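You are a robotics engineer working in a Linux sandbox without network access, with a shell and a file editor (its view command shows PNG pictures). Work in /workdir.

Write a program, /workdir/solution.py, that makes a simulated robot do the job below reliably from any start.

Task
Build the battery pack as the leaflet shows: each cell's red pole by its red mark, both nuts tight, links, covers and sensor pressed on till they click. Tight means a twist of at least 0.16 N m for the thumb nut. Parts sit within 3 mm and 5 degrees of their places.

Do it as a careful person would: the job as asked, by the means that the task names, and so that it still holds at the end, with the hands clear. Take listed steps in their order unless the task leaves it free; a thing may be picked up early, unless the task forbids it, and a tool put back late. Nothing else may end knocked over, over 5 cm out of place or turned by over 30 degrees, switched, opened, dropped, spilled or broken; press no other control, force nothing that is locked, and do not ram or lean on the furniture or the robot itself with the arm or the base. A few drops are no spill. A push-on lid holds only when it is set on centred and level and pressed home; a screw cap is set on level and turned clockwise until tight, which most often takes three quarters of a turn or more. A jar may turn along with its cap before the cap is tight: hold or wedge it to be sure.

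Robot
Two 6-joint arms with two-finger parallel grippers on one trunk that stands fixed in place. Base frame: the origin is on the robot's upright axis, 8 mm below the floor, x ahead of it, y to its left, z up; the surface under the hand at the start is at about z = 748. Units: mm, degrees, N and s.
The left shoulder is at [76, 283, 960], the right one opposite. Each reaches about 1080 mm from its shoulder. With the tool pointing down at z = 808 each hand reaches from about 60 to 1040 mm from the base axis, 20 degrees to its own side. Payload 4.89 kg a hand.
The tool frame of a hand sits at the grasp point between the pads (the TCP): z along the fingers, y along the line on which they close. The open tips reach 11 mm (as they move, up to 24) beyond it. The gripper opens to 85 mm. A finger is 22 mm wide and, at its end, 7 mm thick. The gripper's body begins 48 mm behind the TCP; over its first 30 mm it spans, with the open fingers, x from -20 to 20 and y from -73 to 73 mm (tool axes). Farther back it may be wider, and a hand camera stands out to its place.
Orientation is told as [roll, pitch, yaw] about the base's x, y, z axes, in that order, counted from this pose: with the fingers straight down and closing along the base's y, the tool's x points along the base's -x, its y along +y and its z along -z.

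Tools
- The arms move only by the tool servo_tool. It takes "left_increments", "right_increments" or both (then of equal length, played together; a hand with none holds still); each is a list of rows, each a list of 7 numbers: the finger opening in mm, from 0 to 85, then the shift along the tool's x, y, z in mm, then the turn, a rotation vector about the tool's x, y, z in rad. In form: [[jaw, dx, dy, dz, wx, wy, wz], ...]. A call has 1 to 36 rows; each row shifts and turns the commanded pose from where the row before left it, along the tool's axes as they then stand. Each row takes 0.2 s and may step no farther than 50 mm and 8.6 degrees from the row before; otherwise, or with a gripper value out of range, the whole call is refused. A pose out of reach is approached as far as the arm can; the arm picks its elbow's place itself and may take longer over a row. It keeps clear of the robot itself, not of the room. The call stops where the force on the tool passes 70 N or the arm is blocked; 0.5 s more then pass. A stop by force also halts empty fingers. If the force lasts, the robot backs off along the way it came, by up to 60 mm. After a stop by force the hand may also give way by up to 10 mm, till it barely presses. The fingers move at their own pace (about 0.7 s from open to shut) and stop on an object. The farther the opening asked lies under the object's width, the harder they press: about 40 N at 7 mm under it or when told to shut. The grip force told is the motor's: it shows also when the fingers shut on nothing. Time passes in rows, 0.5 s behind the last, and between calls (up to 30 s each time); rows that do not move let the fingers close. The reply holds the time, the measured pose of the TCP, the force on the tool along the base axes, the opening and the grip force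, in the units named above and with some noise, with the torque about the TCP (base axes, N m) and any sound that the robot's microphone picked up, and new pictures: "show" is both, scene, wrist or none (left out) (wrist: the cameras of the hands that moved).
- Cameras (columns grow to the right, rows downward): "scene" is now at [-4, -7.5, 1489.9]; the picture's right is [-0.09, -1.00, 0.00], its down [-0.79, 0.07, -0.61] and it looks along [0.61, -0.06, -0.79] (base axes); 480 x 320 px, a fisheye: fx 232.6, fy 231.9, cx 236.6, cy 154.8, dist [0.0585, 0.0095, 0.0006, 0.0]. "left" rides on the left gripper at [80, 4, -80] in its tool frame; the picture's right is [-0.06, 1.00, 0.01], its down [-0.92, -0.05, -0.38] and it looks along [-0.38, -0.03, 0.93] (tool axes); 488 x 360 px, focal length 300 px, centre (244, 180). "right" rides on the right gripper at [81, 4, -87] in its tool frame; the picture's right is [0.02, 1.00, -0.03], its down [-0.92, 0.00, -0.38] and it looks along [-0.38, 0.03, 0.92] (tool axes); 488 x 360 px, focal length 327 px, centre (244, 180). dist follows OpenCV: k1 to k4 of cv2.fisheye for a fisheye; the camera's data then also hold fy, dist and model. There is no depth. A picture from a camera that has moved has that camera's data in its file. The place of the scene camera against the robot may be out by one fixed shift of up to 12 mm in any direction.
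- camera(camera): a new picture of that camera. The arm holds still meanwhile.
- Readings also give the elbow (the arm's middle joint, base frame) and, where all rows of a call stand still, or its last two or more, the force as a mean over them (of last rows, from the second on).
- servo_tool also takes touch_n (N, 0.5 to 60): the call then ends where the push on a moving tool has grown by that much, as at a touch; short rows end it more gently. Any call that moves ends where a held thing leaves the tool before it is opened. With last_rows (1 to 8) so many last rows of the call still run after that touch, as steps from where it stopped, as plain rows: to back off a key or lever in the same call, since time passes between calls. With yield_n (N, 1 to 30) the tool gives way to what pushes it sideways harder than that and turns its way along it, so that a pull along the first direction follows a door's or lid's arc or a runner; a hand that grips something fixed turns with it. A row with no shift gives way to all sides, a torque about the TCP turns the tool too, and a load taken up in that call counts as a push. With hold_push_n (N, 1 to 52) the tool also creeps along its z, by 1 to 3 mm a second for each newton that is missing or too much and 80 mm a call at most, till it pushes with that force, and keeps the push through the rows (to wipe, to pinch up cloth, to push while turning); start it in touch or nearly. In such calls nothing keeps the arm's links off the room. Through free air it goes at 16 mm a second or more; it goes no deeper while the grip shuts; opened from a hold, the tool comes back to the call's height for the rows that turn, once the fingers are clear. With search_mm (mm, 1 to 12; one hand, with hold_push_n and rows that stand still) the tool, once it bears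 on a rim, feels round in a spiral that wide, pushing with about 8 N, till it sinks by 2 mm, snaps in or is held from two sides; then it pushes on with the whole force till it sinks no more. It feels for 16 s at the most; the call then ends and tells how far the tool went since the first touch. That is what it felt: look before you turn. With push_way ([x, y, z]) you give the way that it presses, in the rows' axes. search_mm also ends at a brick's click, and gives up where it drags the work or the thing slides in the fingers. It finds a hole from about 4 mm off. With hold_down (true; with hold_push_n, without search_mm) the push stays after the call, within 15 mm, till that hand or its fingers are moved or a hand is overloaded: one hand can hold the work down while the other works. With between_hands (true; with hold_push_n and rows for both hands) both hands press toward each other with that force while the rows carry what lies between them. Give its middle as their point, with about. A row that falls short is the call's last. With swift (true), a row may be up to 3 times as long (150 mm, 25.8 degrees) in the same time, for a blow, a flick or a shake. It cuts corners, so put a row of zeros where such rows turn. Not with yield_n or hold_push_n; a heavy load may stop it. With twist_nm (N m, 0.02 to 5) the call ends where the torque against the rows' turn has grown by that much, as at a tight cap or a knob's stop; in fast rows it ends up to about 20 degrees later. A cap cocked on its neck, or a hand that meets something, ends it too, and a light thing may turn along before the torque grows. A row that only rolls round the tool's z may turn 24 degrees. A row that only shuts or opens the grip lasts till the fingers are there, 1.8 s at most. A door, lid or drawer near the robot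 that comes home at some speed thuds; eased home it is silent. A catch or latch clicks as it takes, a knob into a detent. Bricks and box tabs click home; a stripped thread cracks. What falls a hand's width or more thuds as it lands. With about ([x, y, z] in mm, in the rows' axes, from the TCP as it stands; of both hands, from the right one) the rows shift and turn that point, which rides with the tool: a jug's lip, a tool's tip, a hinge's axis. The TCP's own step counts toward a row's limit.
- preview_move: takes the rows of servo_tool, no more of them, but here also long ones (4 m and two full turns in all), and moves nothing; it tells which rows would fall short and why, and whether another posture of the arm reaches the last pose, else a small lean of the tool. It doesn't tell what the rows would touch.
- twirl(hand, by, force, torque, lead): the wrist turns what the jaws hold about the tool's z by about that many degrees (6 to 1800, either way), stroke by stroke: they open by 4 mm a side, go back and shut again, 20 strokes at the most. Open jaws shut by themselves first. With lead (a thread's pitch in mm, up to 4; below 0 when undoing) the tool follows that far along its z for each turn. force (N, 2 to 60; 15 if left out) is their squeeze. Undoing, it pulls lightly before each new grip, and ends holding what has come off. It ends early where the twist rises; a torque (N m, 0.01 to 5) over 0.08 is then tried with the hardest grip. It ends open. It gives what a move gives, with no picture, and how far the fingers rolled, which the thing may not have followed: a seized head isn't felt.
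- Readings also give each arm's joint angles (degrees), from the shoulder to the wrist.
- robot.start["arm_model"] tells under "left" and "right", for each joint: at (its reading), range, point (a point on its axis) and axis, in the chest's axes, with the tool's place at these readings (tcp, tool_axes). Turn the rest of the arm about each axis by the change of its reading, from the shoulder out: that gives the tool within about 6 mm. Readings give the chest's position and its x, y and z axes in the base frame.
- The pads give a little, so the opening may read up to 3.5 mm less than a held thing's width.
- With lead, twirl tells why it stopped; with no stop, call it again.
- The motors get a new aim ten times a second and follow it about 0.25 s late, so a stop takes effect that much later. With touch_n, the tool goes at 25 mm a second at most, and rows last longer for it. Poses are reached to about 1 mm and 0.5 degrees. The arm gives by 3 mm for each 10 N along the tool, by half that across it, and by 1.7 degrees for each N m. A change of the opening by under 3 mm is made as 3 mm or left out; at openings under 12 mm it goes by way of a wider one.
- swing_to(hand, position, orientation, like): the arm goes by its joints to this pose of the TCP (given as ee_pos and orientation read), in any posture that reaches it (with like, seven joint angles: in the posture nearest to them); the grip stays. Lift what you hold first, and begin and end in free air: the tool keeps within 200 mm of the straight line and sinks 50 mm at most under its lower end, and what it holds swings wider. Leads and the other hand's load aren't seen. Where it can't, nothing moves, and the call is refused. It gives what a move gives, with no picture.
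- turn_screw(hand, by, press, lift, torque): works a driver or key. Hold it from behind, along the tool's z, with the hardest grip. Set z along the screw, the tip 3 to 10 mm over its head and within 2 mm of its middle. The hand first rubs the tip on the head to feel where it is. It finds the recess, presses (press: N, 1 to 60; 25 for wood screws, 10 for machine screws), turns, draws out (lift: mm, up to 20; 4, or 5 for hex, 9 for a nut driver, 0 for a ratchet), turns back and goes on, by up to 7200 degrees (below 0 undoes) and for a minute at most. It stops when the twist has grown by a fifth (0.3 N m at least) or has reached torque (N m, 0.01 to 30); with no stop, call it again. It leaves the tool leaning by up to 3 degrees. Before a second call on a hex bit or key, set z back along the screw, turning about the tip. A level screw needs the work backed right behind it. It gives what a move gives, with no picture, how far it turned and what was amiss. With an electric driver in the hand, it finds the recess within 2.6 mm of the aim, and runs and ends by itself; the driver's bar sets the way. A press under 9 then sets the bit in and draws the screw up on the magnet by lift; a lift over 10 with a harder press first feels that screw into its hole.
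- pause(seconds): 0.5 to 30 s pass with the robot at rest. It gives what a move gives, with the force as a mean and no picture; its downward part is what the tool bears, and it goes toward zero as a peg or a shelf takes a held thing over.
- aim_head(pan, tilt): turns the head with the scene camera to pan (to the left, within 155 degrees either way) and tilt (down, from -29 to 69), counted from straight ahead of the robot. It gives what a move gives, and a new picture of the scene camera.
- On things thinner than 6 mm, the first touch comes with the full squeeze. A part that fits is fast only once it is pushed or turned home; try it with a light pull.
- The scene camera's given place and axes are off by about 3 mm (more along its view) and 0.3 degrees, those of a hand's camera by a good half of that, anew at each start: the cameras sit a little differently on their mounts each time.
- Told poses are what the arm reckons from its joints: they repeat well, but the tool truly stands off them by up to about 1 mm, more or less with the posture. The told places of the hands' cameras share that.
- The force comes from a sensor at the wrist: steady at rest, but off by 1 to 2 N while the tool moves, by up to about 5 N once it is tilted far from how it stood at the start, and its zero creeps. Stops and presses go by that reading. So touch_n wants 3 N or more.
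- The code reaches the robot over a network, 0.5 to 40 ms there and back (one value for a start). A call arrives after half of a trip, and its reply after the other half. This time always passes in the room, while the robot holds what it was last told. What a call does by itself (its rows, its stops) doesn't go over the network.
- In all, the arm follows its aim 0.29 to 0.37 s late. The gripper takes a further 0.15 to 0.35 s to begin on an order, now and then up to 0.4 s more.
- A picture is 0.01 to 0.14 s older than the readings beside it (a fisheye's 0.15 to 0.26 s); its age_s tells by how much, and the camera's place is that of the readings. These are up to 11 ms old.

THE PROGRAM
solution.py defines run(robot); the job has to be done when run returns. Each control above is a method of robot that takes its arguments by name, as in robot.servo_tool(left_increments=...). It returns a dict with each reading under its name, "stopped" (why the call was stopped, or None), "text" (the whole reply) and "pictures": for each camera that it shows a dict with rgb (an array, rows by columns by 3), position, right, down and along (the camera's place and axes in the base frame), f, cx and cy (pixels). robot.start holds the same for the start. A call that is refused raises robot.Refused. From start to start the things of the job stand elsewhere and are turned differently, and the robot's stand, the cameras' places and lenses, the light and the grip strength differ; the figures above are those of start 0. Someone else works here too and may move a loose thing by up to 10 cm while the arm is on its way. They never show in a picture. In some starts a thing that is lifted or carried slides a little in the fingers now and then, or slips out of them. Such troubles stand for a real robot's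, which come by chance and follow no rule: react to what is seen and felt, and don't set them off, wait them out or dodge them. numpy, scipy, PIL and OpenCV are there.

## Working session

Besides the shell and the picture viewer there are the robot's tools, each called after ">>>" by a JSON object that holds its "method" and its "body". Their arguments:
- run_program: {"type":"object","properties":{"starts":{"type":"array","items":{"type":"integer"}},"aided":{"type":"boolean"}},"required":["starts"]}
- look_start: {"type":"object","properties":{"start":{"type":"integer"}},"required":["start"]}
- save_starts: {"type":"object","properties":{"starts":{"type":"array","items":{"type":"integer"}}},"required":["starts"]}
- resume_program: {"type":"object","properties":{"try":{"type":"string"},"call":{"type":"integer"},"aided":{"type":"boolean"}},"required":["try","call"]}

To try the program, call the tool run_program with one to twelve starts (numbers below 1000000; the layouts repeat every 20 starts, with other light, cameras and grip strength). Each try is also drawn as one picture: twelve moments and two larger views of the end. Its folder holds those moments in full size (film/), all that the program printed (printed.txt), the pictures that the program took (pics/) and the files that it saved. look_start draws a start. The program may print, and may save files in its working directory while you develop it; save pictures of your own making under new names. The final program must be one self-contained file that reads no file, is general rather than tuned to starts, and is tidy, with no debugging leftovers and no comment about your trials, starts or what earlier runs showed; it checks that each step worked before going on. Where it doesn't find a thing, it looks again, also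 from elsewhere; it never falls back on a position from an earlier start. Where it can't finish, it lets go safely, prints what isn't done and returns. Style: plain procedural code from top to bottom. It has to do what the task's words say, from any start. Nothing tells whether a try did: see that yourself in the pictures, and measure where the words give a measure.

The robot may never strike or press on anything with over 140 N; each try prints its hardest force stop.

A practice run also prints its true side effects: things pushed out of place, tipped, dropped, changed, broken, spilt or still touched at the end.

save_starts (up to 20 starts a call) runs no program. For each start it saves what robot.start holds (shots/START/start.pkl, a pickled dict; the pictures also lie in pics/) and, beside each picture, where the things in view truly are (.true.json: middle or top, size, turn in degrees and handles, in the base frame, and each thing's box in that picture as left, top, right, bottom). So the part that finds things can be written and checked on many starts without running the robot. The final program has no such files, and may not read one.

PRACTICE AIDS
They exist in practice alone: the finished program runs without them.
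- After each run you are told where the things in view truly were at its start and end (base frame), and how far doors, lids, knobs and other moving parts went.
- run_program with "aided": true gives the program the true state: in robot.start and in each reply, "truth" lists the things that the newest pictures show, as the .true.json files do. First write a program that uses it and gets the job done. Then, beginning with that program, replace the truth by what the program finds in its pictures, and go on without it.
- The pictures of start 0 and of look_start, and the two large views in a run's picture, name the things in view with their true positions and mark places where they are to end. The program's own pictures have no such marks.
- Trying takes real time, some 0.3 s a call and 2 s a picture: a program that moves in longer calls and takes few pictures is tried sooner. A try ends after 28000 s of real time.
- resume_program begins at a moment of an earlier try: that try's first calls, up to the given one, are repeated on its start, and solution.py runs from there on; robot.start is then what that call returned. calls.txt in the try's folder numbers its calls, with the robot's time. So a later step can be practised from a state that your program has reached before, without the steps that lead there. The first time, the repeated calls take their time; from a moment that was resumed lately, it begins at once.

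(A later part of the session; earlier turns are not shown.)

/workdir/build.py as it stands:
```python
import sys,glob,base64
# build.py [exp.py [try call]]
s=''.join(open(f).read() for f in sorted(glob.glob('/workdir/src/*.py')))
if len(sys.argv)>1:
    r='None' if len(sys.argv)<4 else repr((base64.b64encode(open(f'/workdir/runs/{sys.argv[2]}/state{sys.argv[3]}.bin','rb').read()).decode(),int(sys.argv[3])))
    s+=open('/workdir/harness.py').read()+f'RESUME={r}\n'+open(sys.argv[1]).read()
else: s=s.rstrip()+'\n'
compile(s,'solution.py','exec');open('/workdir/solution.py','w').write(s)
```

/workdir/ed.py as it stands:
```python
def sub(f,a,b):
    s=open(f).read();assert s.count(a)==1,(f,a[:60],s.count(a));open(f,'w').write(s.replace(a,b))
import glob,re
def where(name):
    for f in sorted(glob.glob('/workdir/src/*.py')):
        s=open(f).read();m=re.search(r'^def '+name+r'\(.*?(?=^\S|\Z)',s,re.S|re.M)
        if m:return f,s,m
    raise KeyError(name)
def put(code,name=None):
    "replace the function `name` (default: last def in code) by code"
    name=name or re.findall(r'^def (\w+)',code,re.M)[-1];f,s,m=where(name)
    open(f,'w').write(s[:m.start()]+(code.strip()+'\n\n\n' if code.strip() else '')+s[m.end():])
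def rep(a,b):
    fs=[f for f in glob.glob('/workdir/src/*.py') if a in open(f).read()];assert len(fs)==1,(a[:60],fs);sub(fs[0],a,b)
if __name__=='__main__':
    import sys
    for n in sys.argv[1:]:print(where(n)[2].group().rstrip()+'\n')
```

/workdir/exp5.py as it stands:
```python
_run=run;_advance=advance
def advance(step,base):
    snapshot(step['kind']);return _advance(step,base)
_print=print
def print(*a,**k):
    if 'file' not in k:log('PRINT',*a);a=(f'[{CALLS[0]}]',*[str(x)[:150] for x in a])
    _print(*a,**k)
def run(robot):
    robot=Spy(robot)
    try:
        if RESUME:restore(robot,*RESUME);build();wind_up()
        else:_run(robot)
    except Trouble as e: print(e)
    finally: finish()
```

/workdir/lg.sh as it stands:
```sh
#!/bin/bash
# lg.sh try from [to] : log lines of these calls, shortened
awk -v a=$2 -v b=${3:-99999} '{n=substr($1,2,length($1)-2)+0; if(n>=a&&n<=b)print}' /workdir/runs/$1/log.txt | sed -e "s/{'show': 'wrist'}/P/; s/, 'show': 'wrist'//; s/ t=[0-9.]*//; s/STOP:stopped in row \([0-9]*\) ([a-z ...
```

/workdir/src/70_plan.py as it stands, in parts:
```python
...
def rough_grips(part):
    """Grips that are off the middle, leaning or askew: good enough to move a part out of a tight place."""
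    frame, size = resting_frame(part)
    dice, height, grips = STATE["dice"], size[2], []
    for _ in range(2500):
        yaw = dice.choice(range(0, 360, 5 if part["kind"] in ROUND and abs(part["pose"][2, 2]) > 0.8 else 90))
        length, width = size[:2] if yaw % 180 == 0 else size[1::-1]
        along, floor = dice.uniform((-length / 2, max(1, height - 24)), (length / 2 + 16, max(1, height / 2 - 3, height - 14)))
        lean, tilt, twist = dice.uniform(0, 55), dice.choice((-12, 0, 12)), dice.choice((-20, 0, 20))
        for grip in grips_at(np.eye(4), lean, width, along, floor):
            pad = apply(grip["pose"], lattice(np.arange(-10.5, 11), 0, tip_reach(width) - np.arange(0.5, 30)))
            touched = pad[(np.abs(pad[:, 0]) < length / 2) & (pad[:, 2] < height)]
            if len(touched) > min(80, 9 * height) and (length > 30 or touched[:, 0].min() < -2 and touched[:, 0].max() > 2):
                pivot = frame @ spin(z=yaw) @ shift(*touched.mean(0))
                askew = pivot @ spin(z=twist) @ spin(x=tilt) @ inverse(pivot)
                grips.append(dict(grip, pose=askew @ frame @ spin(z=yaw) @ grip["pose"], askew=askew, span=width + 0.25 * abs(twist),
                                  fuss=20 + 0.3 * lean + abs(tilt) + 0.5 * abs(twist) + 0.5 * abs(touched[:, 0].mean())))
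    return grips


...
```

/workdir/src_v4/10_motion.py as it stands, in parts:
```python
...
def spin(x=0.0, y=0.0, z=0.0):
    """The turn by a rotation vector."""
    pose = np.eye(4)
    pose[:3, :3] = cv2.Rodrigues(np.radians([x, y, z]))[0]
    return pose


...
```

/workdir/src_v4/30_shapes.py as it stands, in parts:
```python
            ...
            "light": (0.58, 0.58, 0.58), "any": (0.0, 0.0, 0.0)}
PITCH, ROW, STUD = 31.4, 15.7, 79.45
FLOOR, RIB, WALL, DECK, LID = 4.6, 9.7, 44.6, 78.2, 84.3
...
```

>>> {"method": "run_program", "body": {"starts": [20,29,31,34,36,37,38,39], "aided": true}}

```text
start 20: the program ran to its end; ended at 2179 s after 556 calls; force stops 0; side effects: none; picture: runs/032_start20/film.png
truly, at the start (base frame, mm): prismatic cell middle [713.0, 130.0, 793.0], turned -71.0 degrees; prismatic cell middle [473.0, 89.0, 793.0], turned -116.0 degrees; prismatic cell middle [702.0, 271.0, 793.0], turned 66.0 degrees; prismatic cell middle [607.0, 364.0, 793.0], turned 93.0 degrees; heat barrier middle [773.0, 305.0, 783.0], turned -86.0 degrees; heat barrier middle [776.0, 261.0, 783.0], turned -86.0 degrees; heat barrier middle [779.0, 217.0, 783.0], turned -86.0 degrees; top frame middle [581.0, -174.0, 751.0], turned -105.0 degrees; thumb nut middle [679.0, -181.0, 755.0], turned -115.0 degrees; thumb nut middle [782.0, -239.0, 755.0], turned 26.0 degrees; cell link middle [771.0, -99.0, 755.0], turned -91.0 degrees; cell link middle [834.0, -200.0, 755.0], turned 140.0 degrees; cell link middle [911.0, -336.0, 755.0], turned 111.0 degrees; pole cover middle [807.0, -370.0, 756.0], turned 135.0 degrees; pole cover middle [848.0, -436.0, 756.0], turned 73.0 degrees; temperature sensor middle [868.0,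 -28.0, 754.0], turned -58.0 degrees
truly, at the end (base frame, mm): prismatic cell middle [687.0, 22.0, 797.0], turned -86.0 degrees; prismatic cell middle [691.0, -41.0, 797.0], turned -86.0 degrees; prismatic cell middle [689.0, -10.0, 797.0], turned 94.0 degrees; prismatic cell middle [693.0, -73.0, 797.0], turned 94.0 degrees; heat barrier middle [691.0, -57.0, 789.0], turned -87.0 degrees; heat barrier middle [690.0, -25.0, 789.0], turned -86.0 degrees; heat barrier middle [688.0, 6.0, 789.0], turned -86.0 degrees; top frame middle [690.0, -26.0, 830.0], turned -86.0 degrees; thumb nut middle [684.0, 54.0, 840.0], turned -55.0 degrees; thumb nut middle [695.0, -105.0, 840.0], turned 76.0 degrees; cell link middle [703.0, 6.0, 842.0], turned -86.0 degrees; cell link middle [708.0, -56.0, 842.0], turned 94.0 degrees; cell link middle [674.0, -27.0, 842.0], turned 94.0 degrees; pole cover middle [671.0, 20.0, 843.0], turned 157.0 degrees; pole cover middle [678.0, -74.0, 843.0], turned 158.0 degrees; temperature sensor middle [706.0, -25.0, 842.0], turned 116.0 degrees
[426] link: it has slipped out of the fingers
[556] the pack is built

start 29: the program ran to its end; ended at 2163 s after 546 calls; force stops 0; side effects: none; picture: runs/032_start29/film.png
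truly, at the start (base frame, mm): prismatic cell middle [606.0, 115.0, 790.0], turned -158.0 degrees; prismatic cell middle [804.0, 46.0, 790.0], turned -77.0 degrees; prismatic cell middle [692.0, 181.0, 790.0], turned -134.0 degrees; prismatic cell middle [686.0, 262.0, 790.0], turned 104.0 degrees; heat barrier middle [835.0, 231.0, 780.0], turned -96.0 degrees; heat barrier middle [831.0, 191.0, 780.0], turned -96.0 degrees; heat barrier middle [826.0, 147.0, 780.0], turned -96.0 degrees; top frame middle [657.0, -345.0, 763.0], turned -101.0 degrees; thumb nut middle [772.0, -149.0, 754.0], turned 116.0 degrees; thumb nut middle [850.0, -181.0, 754.0], turned 133.0 degrees; cell link middle [764.0, -278.0, 753.0], turned -47.0 degrees; cell link middle [808.0, -402.0, 753.0], turned -91.0 degrees; cell link middle [958.0, -323.0, 753.0], turned -98.0 degrees; pole cover middle [835.0, -323.0, 756.0], turned -75.0 degrees; pole cover middle [723.0, -424.0, 754.0], turned -72.0 degrees; temperature sensor middle [766.0, -30.0, 752.0], turned -125.0 degrees
truly, at the end (base frame, mm): prismatic cell middle [694.0, -91.0, 793.0], turned -96.0 degrees; prismatic cell middle [700.0, -31.0, 793.0], turned -97.0 degrees; prismatic cell middle [697.0, -61.0, 793.0], turned 84.0 degrees; prismatic cell middle [691.0, -121.0, 793.0], turned 84.0 degrees; heat barrier middle [692.0, -106.0, 786.0], turned -97.0 degrees; heat barrier middle [695.0, -76.0, 786.0], turned -96.0 degrees; heat barrier middle [699.0, -46.0, 786.0], turned -97.0 degrees; top frame middle [696.0, -76.0, 825.0], turned -96.0 degrees; thumb nut middle [704.0, -1.0, 834.0], turned -66.0 degrees; thumb nut middle [687.0, -152.0, 834.0], turned 37.0 degrees; cell link middle [714.0, -47.0, 836.0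], turned -96.0 degrees; cell link middle [707.0, -107.0, 836.0], turned -96.0 degrees; cell link middle [681.0, -74.0, 836.0], turned 84.0 degrees; pole cover middle [686.0, -29.0, 837.0], turned -80.0 degrees; pole cover middle [676.0, -119.0, 837.0], turned 174.0 degrees; temperature sensor middle [710.0, -77.0, 836.0], turned -49.0 degrees
[62] barrier: the fingers stand 0.0 mm apart, which does not fit the part
[335] link: it has slipped out of the fingers
[417] link: no hand gets at it
[441] link: it has slipped out of the fingers
[546] the pack is built

start 31: the program ran to its end; ended at 2372 s after 588 calls; force stops 0; side effects: none; picture: runs/032_start31/film.png
truly, at the start (base frame, mm): prismatic cell middle [452.0, 90.0, 785.0], turned -108.0 degrees; prismatic cell middle [594.0, 173.0, 785.0], turned 27.0 degrees; prismatic cell middle [476.0, 196.0, 785.0], turned 99.0 degrees; prismatic cell middle [408.0, 266.0, 785.0], turned 14.0 degrees; heat barrier middle [643.0, 340.0, 776.0], turned -87.0 degrees; heat barrier middle [645.0, 295.0, 776.0], turned -87.0 degrees; heat barrier middle [648.0, 251.0, 776.0], turned -87.0 degrees; top frame middle [473.0, -261.0, 743.0], turned -76.0 degrees; thumb nut middle [478.0, -57.0, 747.0], turned 13.0 degrees; thumb nut middle [700.0, -219.0, 747.0], turned 118.0 degrees; cell link middle [677.0, -149.0, 747.0], turned -128.0 degrees; cell link middle [742.0, -181.0, 748.0], turned -85.0 degrees; cell link middle [786.0, -237.0, 747.0], turned -82.0 degrees; pole cover middle [620.0, -333.0, 748.0], turned 13.0 degrees; pole cover middle [684.0, -383.0, 748.0], turned -9.0 degrees; temperature sensor middle [636.0, -26.0, 746.0], turned -102.0 degrees
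truly, at the end (base frame, mm): prismatic cell middle [553.0, 58.0, 789.0], turned -87.0 degrees; prismatic cell middle [557.0, -6.0, 789.0], turned -86.0 degrees; prismatic cell middle [555.0, 26.0, 789.0], turned 93.0 degrees; prismatic cell middle [558.0, -38.0, 789.0], turned 93.0 degrees; heat barrier middle [557.0, -22.0, 781.0], turned -87.0 degrees; heat barrier middle [556.0, 10.0, 781.0], turned -87.0 degrees; heat barrier middle [554.0, 42.0, 781.0], turned -87.0 degrees; top frame middle [555.0, 10.0, 823.0], turned -87.0 degrees; thumb nut middle [551.0, 90.0, 833.0], turned 145.0 degrees; thumb nut middle [560.0, -71.0, 833.0], turned -140.0 degrees; cell link middle [569.0, 43.0, 834.0], turned -87.0 degrees; cell link middle [573.0, -21.0, 834.0], turned -87.0 degrees; cell link middle [539.0, 9.0, 834.0], turned 93.0 degrees; pole cover middle [537.0, 57.0, 836.0], turned -177.0 degrees; pole cover middle [542.0, -38.0, 836.0], turned -160.0 degrees; temperature sensor middle [571.0, 11.0, 834.0], turned 132.0 degrees
[53] barrier: it has slipped out of the fingers
[96] cell: the fingers stand 35.1 mm apart, which does not fit the part
[177] frame: it has slipped out of the fingers
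[279] nut: it is not where it was
[364] link: it has slipped out of the fingers
[381] link: it has slipped out of the fingers
[477] sensor: it has slipped out of the fingers
[588] the pack is built

start 34: the program ran to its end; ended at 1752 s after 465 calls; force stops 0; side effects: none; picture: runs/032_start34/film.png
truly, at the start (base frame, mm): prismatic cell middle [489.0, -64.0, 790.0], turned -49.0 degrees; prismatic cell middle [560.0, 42.0, 790.0], turned 173.0 degrees; prismatic cell middle [538.0, 197.0, 790.0], turned 110.0 degrees; prismatic cell middle [471.0, 242.0, 790.0], turned -161.0 degrees; heat barrier middle [766.0, 172.0, 780.0], turned -97.0 degrees; heat barrier middle [761.0, 131.0, 780.0], turned -97.0 degrees; heat barrier middle [756.0, 89.0, 780.0], turned -97.0 degrees; top frame middle [515.0, -360.0, 759.0], turned -135.0 degrees; thumb nut middle [747.0, -303.0, 754.0], turned 98.0 degrees; thumb nut middle [712.0, -393.0, 754.0], turned -108.0 degrees; cell link middle [686.0, -187.0, 755.0], turned -115.0 degrees; cell link middle [652.0, -420.0, 753.0], turned -115.0 degrees; cell link middle [572.0, -565.0, 753.0], turned -176.0 degrees; pole cover middle [672.0, -483.0, 754.0], turned -90.0 degrees; pole cover middle [654.0, -559.0, 754.0], turned 77.0 degrees; temperature sensor middle [705.0, -248.0, 752.0], turned -125.0 degrees
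truly, at the end (base frame, mm): prismatic cell middle [629.0, -90.0, 793.0], turned -97.0 degrees; prismatic cell middle [622.0, -149.0, 793.0], turned -97.0 degrees; prismatic cell middle [626.0, -119.0, 793.0], turned 82.0 degrees; prismatic cell middle [619.0, -178.0, 793.0], turned 83.0 degrees; heat barrier middle [620.0, -163.0, 786.0], turned -97.0 degrees; heat barrier middle [624.0, -134.0, 786.0], turned -97.0 degrees; heat barrier middle [627.0, -104.0, 786.0], turned -97.0 degrees; top frame middle [624.0, -134.0, 824.0], turned -97.0 degrees; thumb nut middle [633.0, -59.0, 834.0], turned 130.0 degrees; thumb nut middle [614.0, -208.0, 834.0], turned 46.0 degrees; cell link middle [642.0, -106.0, 835.0], turned 83.0 degrees; cell link middle [635.0, -165.0, 835.0], turned -97.0 degrees; cell link middle [609.0, -132.0, 835.0], turned 82.0 degrees; pole cover middle [614.0, -88.0, 837.0], turned 147.0 degrees; pole cover middle [604.0, -177.0, 837.0], turned 171.0 degrees; temperature sensor middle [639.0, -136.0, 835.0], turned -36.0 degrees
[465] the pack is built

start 36: the program ran to its end; ended at 1965 s after 488 calls; force stops 0; side effects: none; picture: runs/032_start36/film.png
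truly, at the start (base frame, mm): prismatic cell middle [468.0, 224.0, 792.0], turned -69.0 degrees; prismatic cell middle [495.0, 345.0, 792.0], turned 163.0 degrees; prismatic cell middle [599.0, 320.0, 792.0], turned -107.0 degrees; prismatic cell middle [547.0, 437.0, 792.0], turned 126.0 degrees; heat barrier middle [708.0, 389.0, 783.0], turned -86.0 degrees; heat barrier middle [711.0, 345.0, 783.0], turned -86.0 degrees; heat barrier middle [714.0, 300.0, 783.0], turned -86.0 degrees; top frame middle [543.0, -158.0, 750.0], turned -93.0 degrees; thumb nut middle [706.0, -15.0, 754.0], turned -90.0 degrees; thumb nut middle [626.0, -85.0, 754.0], turned 10.0 degrees; cell link middle [800.0, -73.0, 754.0], turned -87.0 degrees; cell link middle [814.0, -189.0, 754.0], turned -171.0 degrees; cell link middle [816.0, -321.0, 754.0], turned -122.0 degrees; pole cover middle [779.0, -231.0, 757.0], turned -53.0 degrees; pole cover middle [696.0, -231.0, 755.0], turned 18.0 degrees; temperature sensor middle [688.0, -100.0, 753.0], turned -111.0 degrees
truly, at the end (base frame, mm): prismatic cell middle [622.0, 106.0, 796.0], turned -86.0 degrees; prismatic cell middle [625.0, 74.0, 796.0], turned 94.0 degrees; prismatic cell middle [627.0, 43.0, 796.0], turned -86.0 degrees; prismatic cell middle [629.0, 11.0, 796.0], turned 94.0 degrees; heat barrier middle [628.0, 27.0, 788.0], turned -86.0 degrees; heat barrier middle [626.0, 58.0, 788.0], turned -86.0 degrees; heat barrier middle [623.0, 90.0, 788.0], turned -86.0 degrees; top frame middle [626.0, 59.0, 829.0], turned -86.0 degrees; thumb nut middle [620.0, 138.0, 840.0], turned -54.0 degrees; thumb nut middle [631.0, -21.0, 840.0], turned -14.0 degrees; cell link middle [610.0, 58.0, 841.0], turned 94.0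 degrees; cell link middle [644.0, 29.0, 841.0], turned -86.0 degrees; cell link middle [639.0, 92.0, 841.0], turned -86.0 degrees; pole cover middle [606.0, 105.0, 842.0], turned 117.0 degrees; pole cover middle [614.0, 10.0, 842.0], turned -175.0 degrees; temperature sensor middle [642.0, 60.0, 841.0], turned 170.0 degrees
[150] frame: the fingers met something on their way to it
[488] the pack is built

start 37: the program ran to its end; ended at 1896 s after 486 calls; force stops 0; side effects: none; picture: runs/032_start37/film.png
truly, at the start (base frame, mm): prismatic cell middle [657.0, 24.0, 791.0], turned 105.0 degrees; prismatic cell middle [483.0, 193.0, 791.0], turned -71.0 degrees; prismatic cell middle [534.0, 278.0, 791.0], turned 107.0 degrees; prismatic cell middle [517.0, 404.0, 791.0], turned -12.0 degrees; heat barrier middle [666.0, 293.0, 782.0], turned -91.0 degrees; heat barrier middle [666.0, 249.0, 782.0], turned -91.0 degrees; heat barrier middle [665.0, 206.0, 782.0], turned -91.0 degrees; top frame middle [441.0, -190.0, 750.0], turned -88.0 degrees; thumb nut middle [634.0, -68.0, 754.0], turned 74.0 degrees; thumb nut middle [628.0, -226.0, 754.0], turned 89.0 degrees; cell link middle [763.0, -91.0, 754.0], turned 27.0 degrees; cell link middle [766.0, -172.0, 755.0], turned -64.0 degrees; cell link middle [683.0, -382.0, 754.0], turned -91.0 degrees; pole cover middle [674.0, -297.0, 755.0], turned 31.0 degrees; pole cover middle [787.0, -324.0, 755.0], turned 38.0 degrees; temperature sensor middle [590.0, -170.0, 753.0], turned -167.0 degrees
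truly, at the end (base frame, mm): prismatic cell middle [558.0, 18.0, 795.0], turned -91.0 degrees; prismatic cell middle [557.0, -44.0, 795.0], turned -91.0 degrees; prismatic cell middle [558.0, -13.0, 795.0], turned 90.0 degrees; prismatic cell middle [557.0, -75.0, 795.0], turned 89.0 degrees; top frame middle [558.0, -28.0, 828.0], turned -91.0 degrees; thumb nut middle [559.0, 50.0, 838.0], turned -103.0 degrees; thumb nut middle [557.0, -107.0, 838.0], turned 125.0 degrees; cell link middle [574.0, 3.0, 839.0], turned -91.0 degrees; cell link middle [573.0, -59.0, 839.0], turned -91.0 degrees; cell link middle [543.0, -28.0, 839.0], turned 89.0 degrees; pole cover middle [543.0, 19.0, 841.0], turned -90.0 degrees; pole cover middle [542.0, -74.0, 841.0], turned 179.0 degrees; temperature sensor middle [574.0, -28.0, 839.0], turned -32.0 degrees
[60] barrier: it has slipped out of the fingers
[486] the pack is built

start 38: the program ran to its end; ended at 1901 s after 502 calls; force stops 0; side effects: none; picture: runs/032_start38/film.png
truly, at the start (base frame, mm): prismatic cell middle [427.0, 132.0, 795.0], turned -102.0 degrees; prismatic cell middle [502.0, 217.0, 795.0], turned 99.0 degrees; prismatic cell middle [537.0, 287.0, 795.0], turned -165.0 degrees; prismatic cell middle [550.0, 405.0, 795.0], turned -166.0 degrees; heat barrier middle [647.0, 318.0, 785.0], turned -90.0 degrees; heat barrier middle [647.0, 273.0, 785.0], turned -90.0 degrees; heat barrier middle [647.0, 229.0, 785.0], turned -90.0 degrees; top frame middle [448.0, -232.0, 753.0], turned -113.0 degrees; thumb nut middle [625.0, -155.0, 757.0], turned 39.0 degrees; cell link middle [691.0, -168.0, 757.0], turned -60.0 degrees; cell link middle [703.0, -243.0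, 757.0], turned -83.0 degrees; cell link middle [696.0, -345.0, 757.0], turned 147.0 degrees; pole cover middle [613.0, -309.0, 758.0], turned -175.0 degrees; pole cover middle [715.0, -413.0, 758.0], turned -102.0 degrees; temperature sensor middle [738.0, 49.0, 755.0], turned 178.0 degrees; water bottle middle [576.0, -517.0, 845.0], turned 94.0 degrees
truly, at the end (base frame, mm): prismatic cell middle [543.0, 41.0, 799.0], turned -90.0 degrees; prismatic cell middle [543.0, -22.0, 799.0], turned -90.0 degrees; prismatic cell middle [543.0, 9.0, 799.0], turned 90.0 degrees; prismatic cell middle [543.0, -53.0, 799.0], turned 89.0 degrees; heat barrier middle [542.0, -37.0, 791.0], turned -90.0 degrees; heat barrier middle [542.0, -6.0, 791.0], turned -90.0 degrees; heat barrier middle [543.0, 26.0, 791.0], turned -90.0 degrees; top frame middle [543.0, -6.0, 831.0], turned -90.0 degrees; thumb nut middle [543.0, 74.0, 842.0], turned -12.0 degrees; thumb nut middle [543.0, -85.0, 842.0], turned 114.0 degrees; cell link middle [559.0, 25.0, 843.0], turned -91.0 degrees; cell link middle [558.0, -37.0, 843.0], turned -90.0 degrees; cell link middle [527.0, -6.0, 843.0], turned 90.0 degrees; pole cover middle [527.0, 41.0, 844.0], turned 179.0 degrees; pole cover middle [527.0, -53.0, 844.0], turned -154.0 degrees; temperature sensor middle [558.0, -6.0, 843.0], turned 157.0 degrees
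[110] cell: it has slipped out of the fingers
[406] sensor: the fingers stand 30.4 mm apart, which does not fit the part
[502] the pack is built

start 39: the program ran to its end; ended at 1990 s after 494 calls; force stops 0; side effects: none; picture: runs/032_start39/film.png
truly, at the start (base frame, mm): prismatic cell middle [495.0, 183.0, 780.0], turned -77.0 degrees; prismatic cell middle [565.0, 261.0, 780.0], turned 137.0 degrees; prismatic cell middle [334.0, 169.0, 780.0], turned -114.0 degrees; prismatic cell middle [567.0, 343.0, 780.0], turned -71.0 degrees; heat barrier middle [679.0, 223.0, 770.0], turned -93.0 degrees; heat barrier middle [677.0, 180.0, 770.0], turned -93.0 degrees; heat barrier middle [674.0, 137.0, 770.0], turned -93.0 degrees; top frame middle [419.0, -314.0, 739.0], turned -83.0 degrees; thumb nut middle [745.0, -220.0, 743.0], turned 18.0 degrees; thumb nut middle [602.0, -458.0, 743.0], turned -50.0 degrees; cell link middle [739.0, -86.0, 742.0], turned 87.0 degrees; cell link middle [622.0, -229.0, 742.0], turned -166.0 degrees; cell link middle [683.0, -458.0, 742.0], turned -89.0 degrees; pole cover middle [682.0, -215.0, 743.0], turned 43.0 degrees; pole cover middle [686.0, -377.0, 743.0], turned 170.0 degrees; temperature sensor middle [673.0, -85.0, 741.0], turned 74.0 degrees
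truly, at the end (base frame, mm): prismatic cell middle [543.0, -72.0, 783.0], turned -149.0 degrees; prismatic cell middle [516.0, -88.0, 783.0], turned 31.0 degrees; prismatic cell middle [490.0, -103.0, 783.0], turned -149.0 degrees; prismatic cell middle [464.0, -119.0, 783.0], turned 31.0 degrees; heat barrier middle [477.0, -111.0, 776.0], turned -149.0 degrees; heat barrier middle [504.0, -96.0, 776.0], turned -149.0 degrees; heat barrier middle [530.0, -81.0, 776.0], turned -149.0 degrees; top frame middle [504.0, -96.0, 815.0], turned -149.0 degrees; thumb nut middle [570.0, -56.0, 825.0], turned -75.0 degrees; thumb nut middle [437.0, -135.0, 825.0], turned 73.0 degrees; cell link middle [538.0, -93.0, 826.0], turned -150.0 degrees; cell link middle [496.0, -82.0, 826.0], turned 30.0 degrees; cell link middle [485.0, -124.0, 826.0], turned -150.0 degrees; pole cover middle [535.0, -59.0, 828.0], turned 58.0 degrees; pole cover middle [457.0, -106.0, 828.0], turned 121.0 degrees; temperature sensor middle [512.0, -109.0, 826.0], turned -105.0 degrees
[494] the pack is built
```

```bash
cd /workdir && grep -c leant runs/032*/log.txt | tr '\n' ' '; echo; W=170 ./lg.sh 032_start31 92 99 | grep -v "snapshot\|look_from"; echo; W=170 ./lg.sh 032_start38 402 410 | grep -v "snapshot\|look_from"; echo;  W=170 ./lg.sh 032_start36 146 158 | grep -v "snapshot\|look_from"
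```

```text
runs/032_start20/log.txt:0 runs/032_start29/log.txt:0 runs/032_start31/log.txt:0 runs/032_start34/log.txt:0 runs/032_start36/log.txt:0 runs/032_start37/log.txt:0 runs/032_start38/log.txt:0 runs/032_start39/log.txt:0 
[92] where case on_edge 0.78 moved [-0.16 0.04 0.18] at [556.01 9.32 739.79] yaw -86.8 tilt 0.0
[93] take>travel>follow l 14 P [452.8,90.4,871.5] F [0.3,-1.0,-0.5] T [0.15,0.03,0.0] w 69.2 0.1 
[93] fit take cell on_edge 0.84 moved [ 0.12 -0.13 0. ] [ 0. 0. -0.01] at [452.14 90.07 740.09] yaw -107.6 tilt 0.0
[94] carry>take l 18 {'touch_n': 4} [452.3,90.6,809.7] F [-0.1,-0.5,0.3] T [0.08,-0.05,0.02] w 69.2 0.0 
[95] take>set_jaws l 2 [452.2,90.6,809.9] F [-0.9,-0.1,0.7] T [0.04,-0.04,0.02] w 53.6 89.3 
[96] carry>lift l 9 {'touch_n': 9} [452.6,90.0,839.9] F [0.7,-0.5,-0.5] T [0.0,0.14,-0.03] w 35.1 6.5 STOP:stopped in row 9 (left hand): the held thing left the tool; the
[96] PRINT cell: the fingers stand 35.1 mm apart,which does not fit the part
[97] build>free_hands l 4 [452.6,90.1,839.6] F [0.2,0.5,-1.2] T [-0.01,0.09,-0.01] w 6.0 43.3 STOP:stopped in row 1 (left hand): the held thing left the tool; the command
[98] build>free_hands l 36 {'touch_n': 3} [452.7,90.0,839.6] F [0.7,-0.4,-1.1] T [0.04,0.07,-0.01] w 6.0 90.5 TOUCH 2
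[99] let_go>set_jaws l 2 [452.7,90.0,839.6] F [0.4,0.1,-1.2] T [0.0,0.05,-0.01] w 61.6 0.0 

[403] lies sensor on_edge 0.87 lead 0.34 at [737.58 40.57 755.4 ] z axis [ 0.02 1. -0. ]
[403] plan sensor right lean 1 fuss 20 cost 95 table [428.27 3.67 754.7 ]
[404] take>travel>follow r 34 P [739.3,52.3,805.1] F [-1.1,0.9,-0.2] T [-0.09,-0.15,0.01] w 40.0 0.0 
[404] fit take sensor on_edge 0.95 moved [-0.33 0.16 -0.01] [-0. -0. 0.01] at [737.25 40.73 755.39] yaw -1.1 tilt 90.0
[405] carry>take r 10 {'touch_n': 4} [739.7,52.5,775.5] F [-0.9,0.9,0.5] T [-0.09,-0.11,0.02] w 40.0 0.1 
[406] take>set_jaws r 2 [739.7,52.6,775.7] F [-0.7,0.5,0.5] T [-0.02,-0.1,0.02] w 30.4 67.3 
[406] PRINT sensor: the fingers stand 30.4 mm apart,which does not fit the part
[407] build>free_hands r 4 [739.7,52.5,775.7] F [-0.4,0.7,0.5] T [-0.06,-0.04,0.02] w 30.4 67.4 
[408] build>free_hands r 36 {'touch_n': 3} [739.6,52.5,775.7] F [-0.7,0.3,0.8] T [-0.01,-0.03,0.02] w 30.4 67.2 TOUCH 2
[409] let_go>set_jaws r 2 [739.6,52.5,775.7] F [-0.6,0.2,0.0] T [0.01,-0.06,0.02] w 32.0 0.0 
[410] free_hands>let_go r 7 P [739.3,52.4,830.8] F [-1.0,0.1,-0.6] T [0.02,-0.13,0.01] w 32.0 0.1 

[147] where case on_edge 0.93 moved [ 0.78 -0.21 -0.46] at [626.22 58.18 746.11] yaw -86.0 tilt 0.0
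[148] take>travel>follow r 31 P [543.4,-157.3,791.7] F [0.3,0.4,0.1] T [-0.06,0.04,0.03] w 71.1 0.1 
[148] fit take frame on_edge 0.88 moved [ 0.33 -0.24 0.02] [-0. 0. 0.] at [ 543.53 -157.79 746.52] yaw -93.5 tilt 0.2
[149] carry>take r 9 {'touch_n': 4} [544.0,-157.3,770.4] F [-0.5,-0.6,0.6] T [0.09,-0.06,0.0] w 71.1 0.2 TOUCH 8
[150] carry>take r 4 [543.8,-157.3,800.7] F [-0.3,0.1,-0.6] T [-0.08,-0.04,0.01] w 71.1 0.0 
[150] PRINT frame: the fingers met something on their way to it
[152] where frame on_edge 0.91 moved [-0.21 0.07 -0.06] at [ 543.32 -157.72 746.46] yaw -93.5 tilt 0.3
[152] plan frame right lean 0 fuss 8 cost 9 case [626.22 58.18 824.75]
[154] where case on_edge 0.92 moved [-0.22 0. -0.01] at [626. 58.18 746.1 ] yaw -86.1 tilt 0.0
[155] take>travel>follow r 31 P [541.3,-182.7,792.2] F [0.4,0.4,-0.1] T [-0.08,0.04,0.0] w 71.1 0.0 
[155] fit take frame on_edge 0.87 moved [0.04 0.1 0.07] [-0. -0. -0.01] at [ 543.36 -157.62 746.53] yaw -93.5 tilt 0.3
[156] carry>take r 9 {'touch_n': 4} [541.8,-183.0,767.5] F [-0.4,-0.2,0.0] T [0.01,-0.08,0.01] w 71.1 0.1 
[157] take>set_jaws r 2 [541.7,-182.9,767.7] F [-1.5,-1.6,2.8] T [0.38,-0.12,0.11] w 55.2 55.2 
[158] carry>lift r 9 {'touch_n': 9} [541.6,-183.4,797.0] F [-0.1,-0.6,-0.8] T [0.05,-0.03,-0.05] w 55.2 55.0 
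[158] TIGHTWAY right room -3 -3 20 [ 542.01 -182.67 796.86]
```

View /workdir/runs/032_start39/film.png

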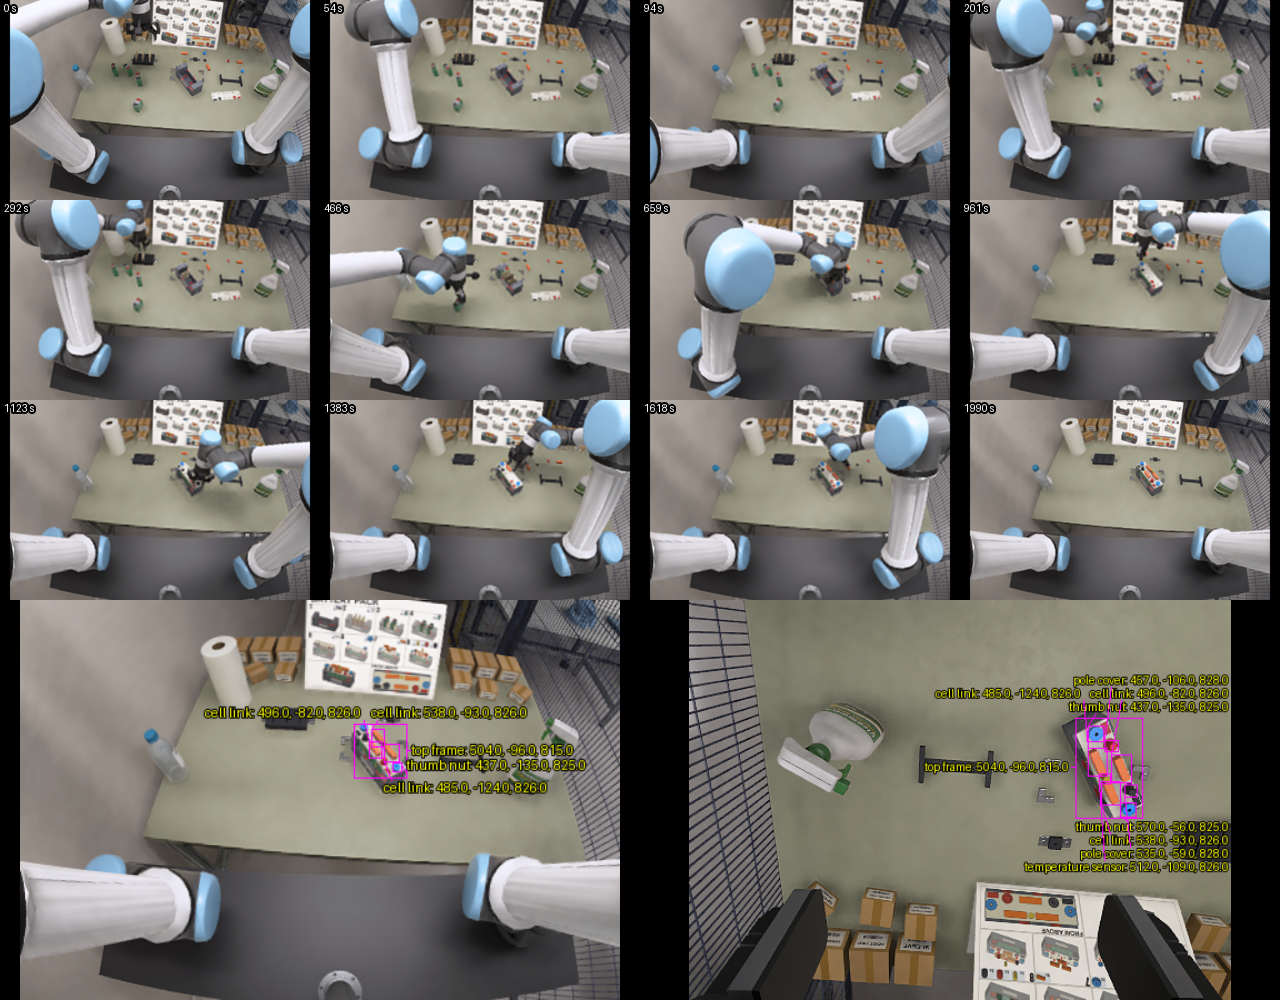

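```bash
cd /workdir && python - <<'E'
from ed import *
rep('''                grips.append(dict(grip, pose=askew @ frame @ spin(z=yaw) @ grip["pose"], askew=askew, span=width + 0.25 * abs(twist),
''','''                span = width + 0.25 * abs(twist) + 2 * PIN * (part["kind"] == "sensor" and width > length)
                grips.append(dict(grip, pose=askew @ frame @ spin(z=yaw) @ grip["pose"], askew=askew, span=span,
''')
rep('PITCH, ROW, STUD = 31.4, 15.7, 79.45','PITCH, ROW, STUD, PIN = 31.4, 15.7, 79.45, 6.5')
E
python build.py exp5.py
```

```text
(no output)
```

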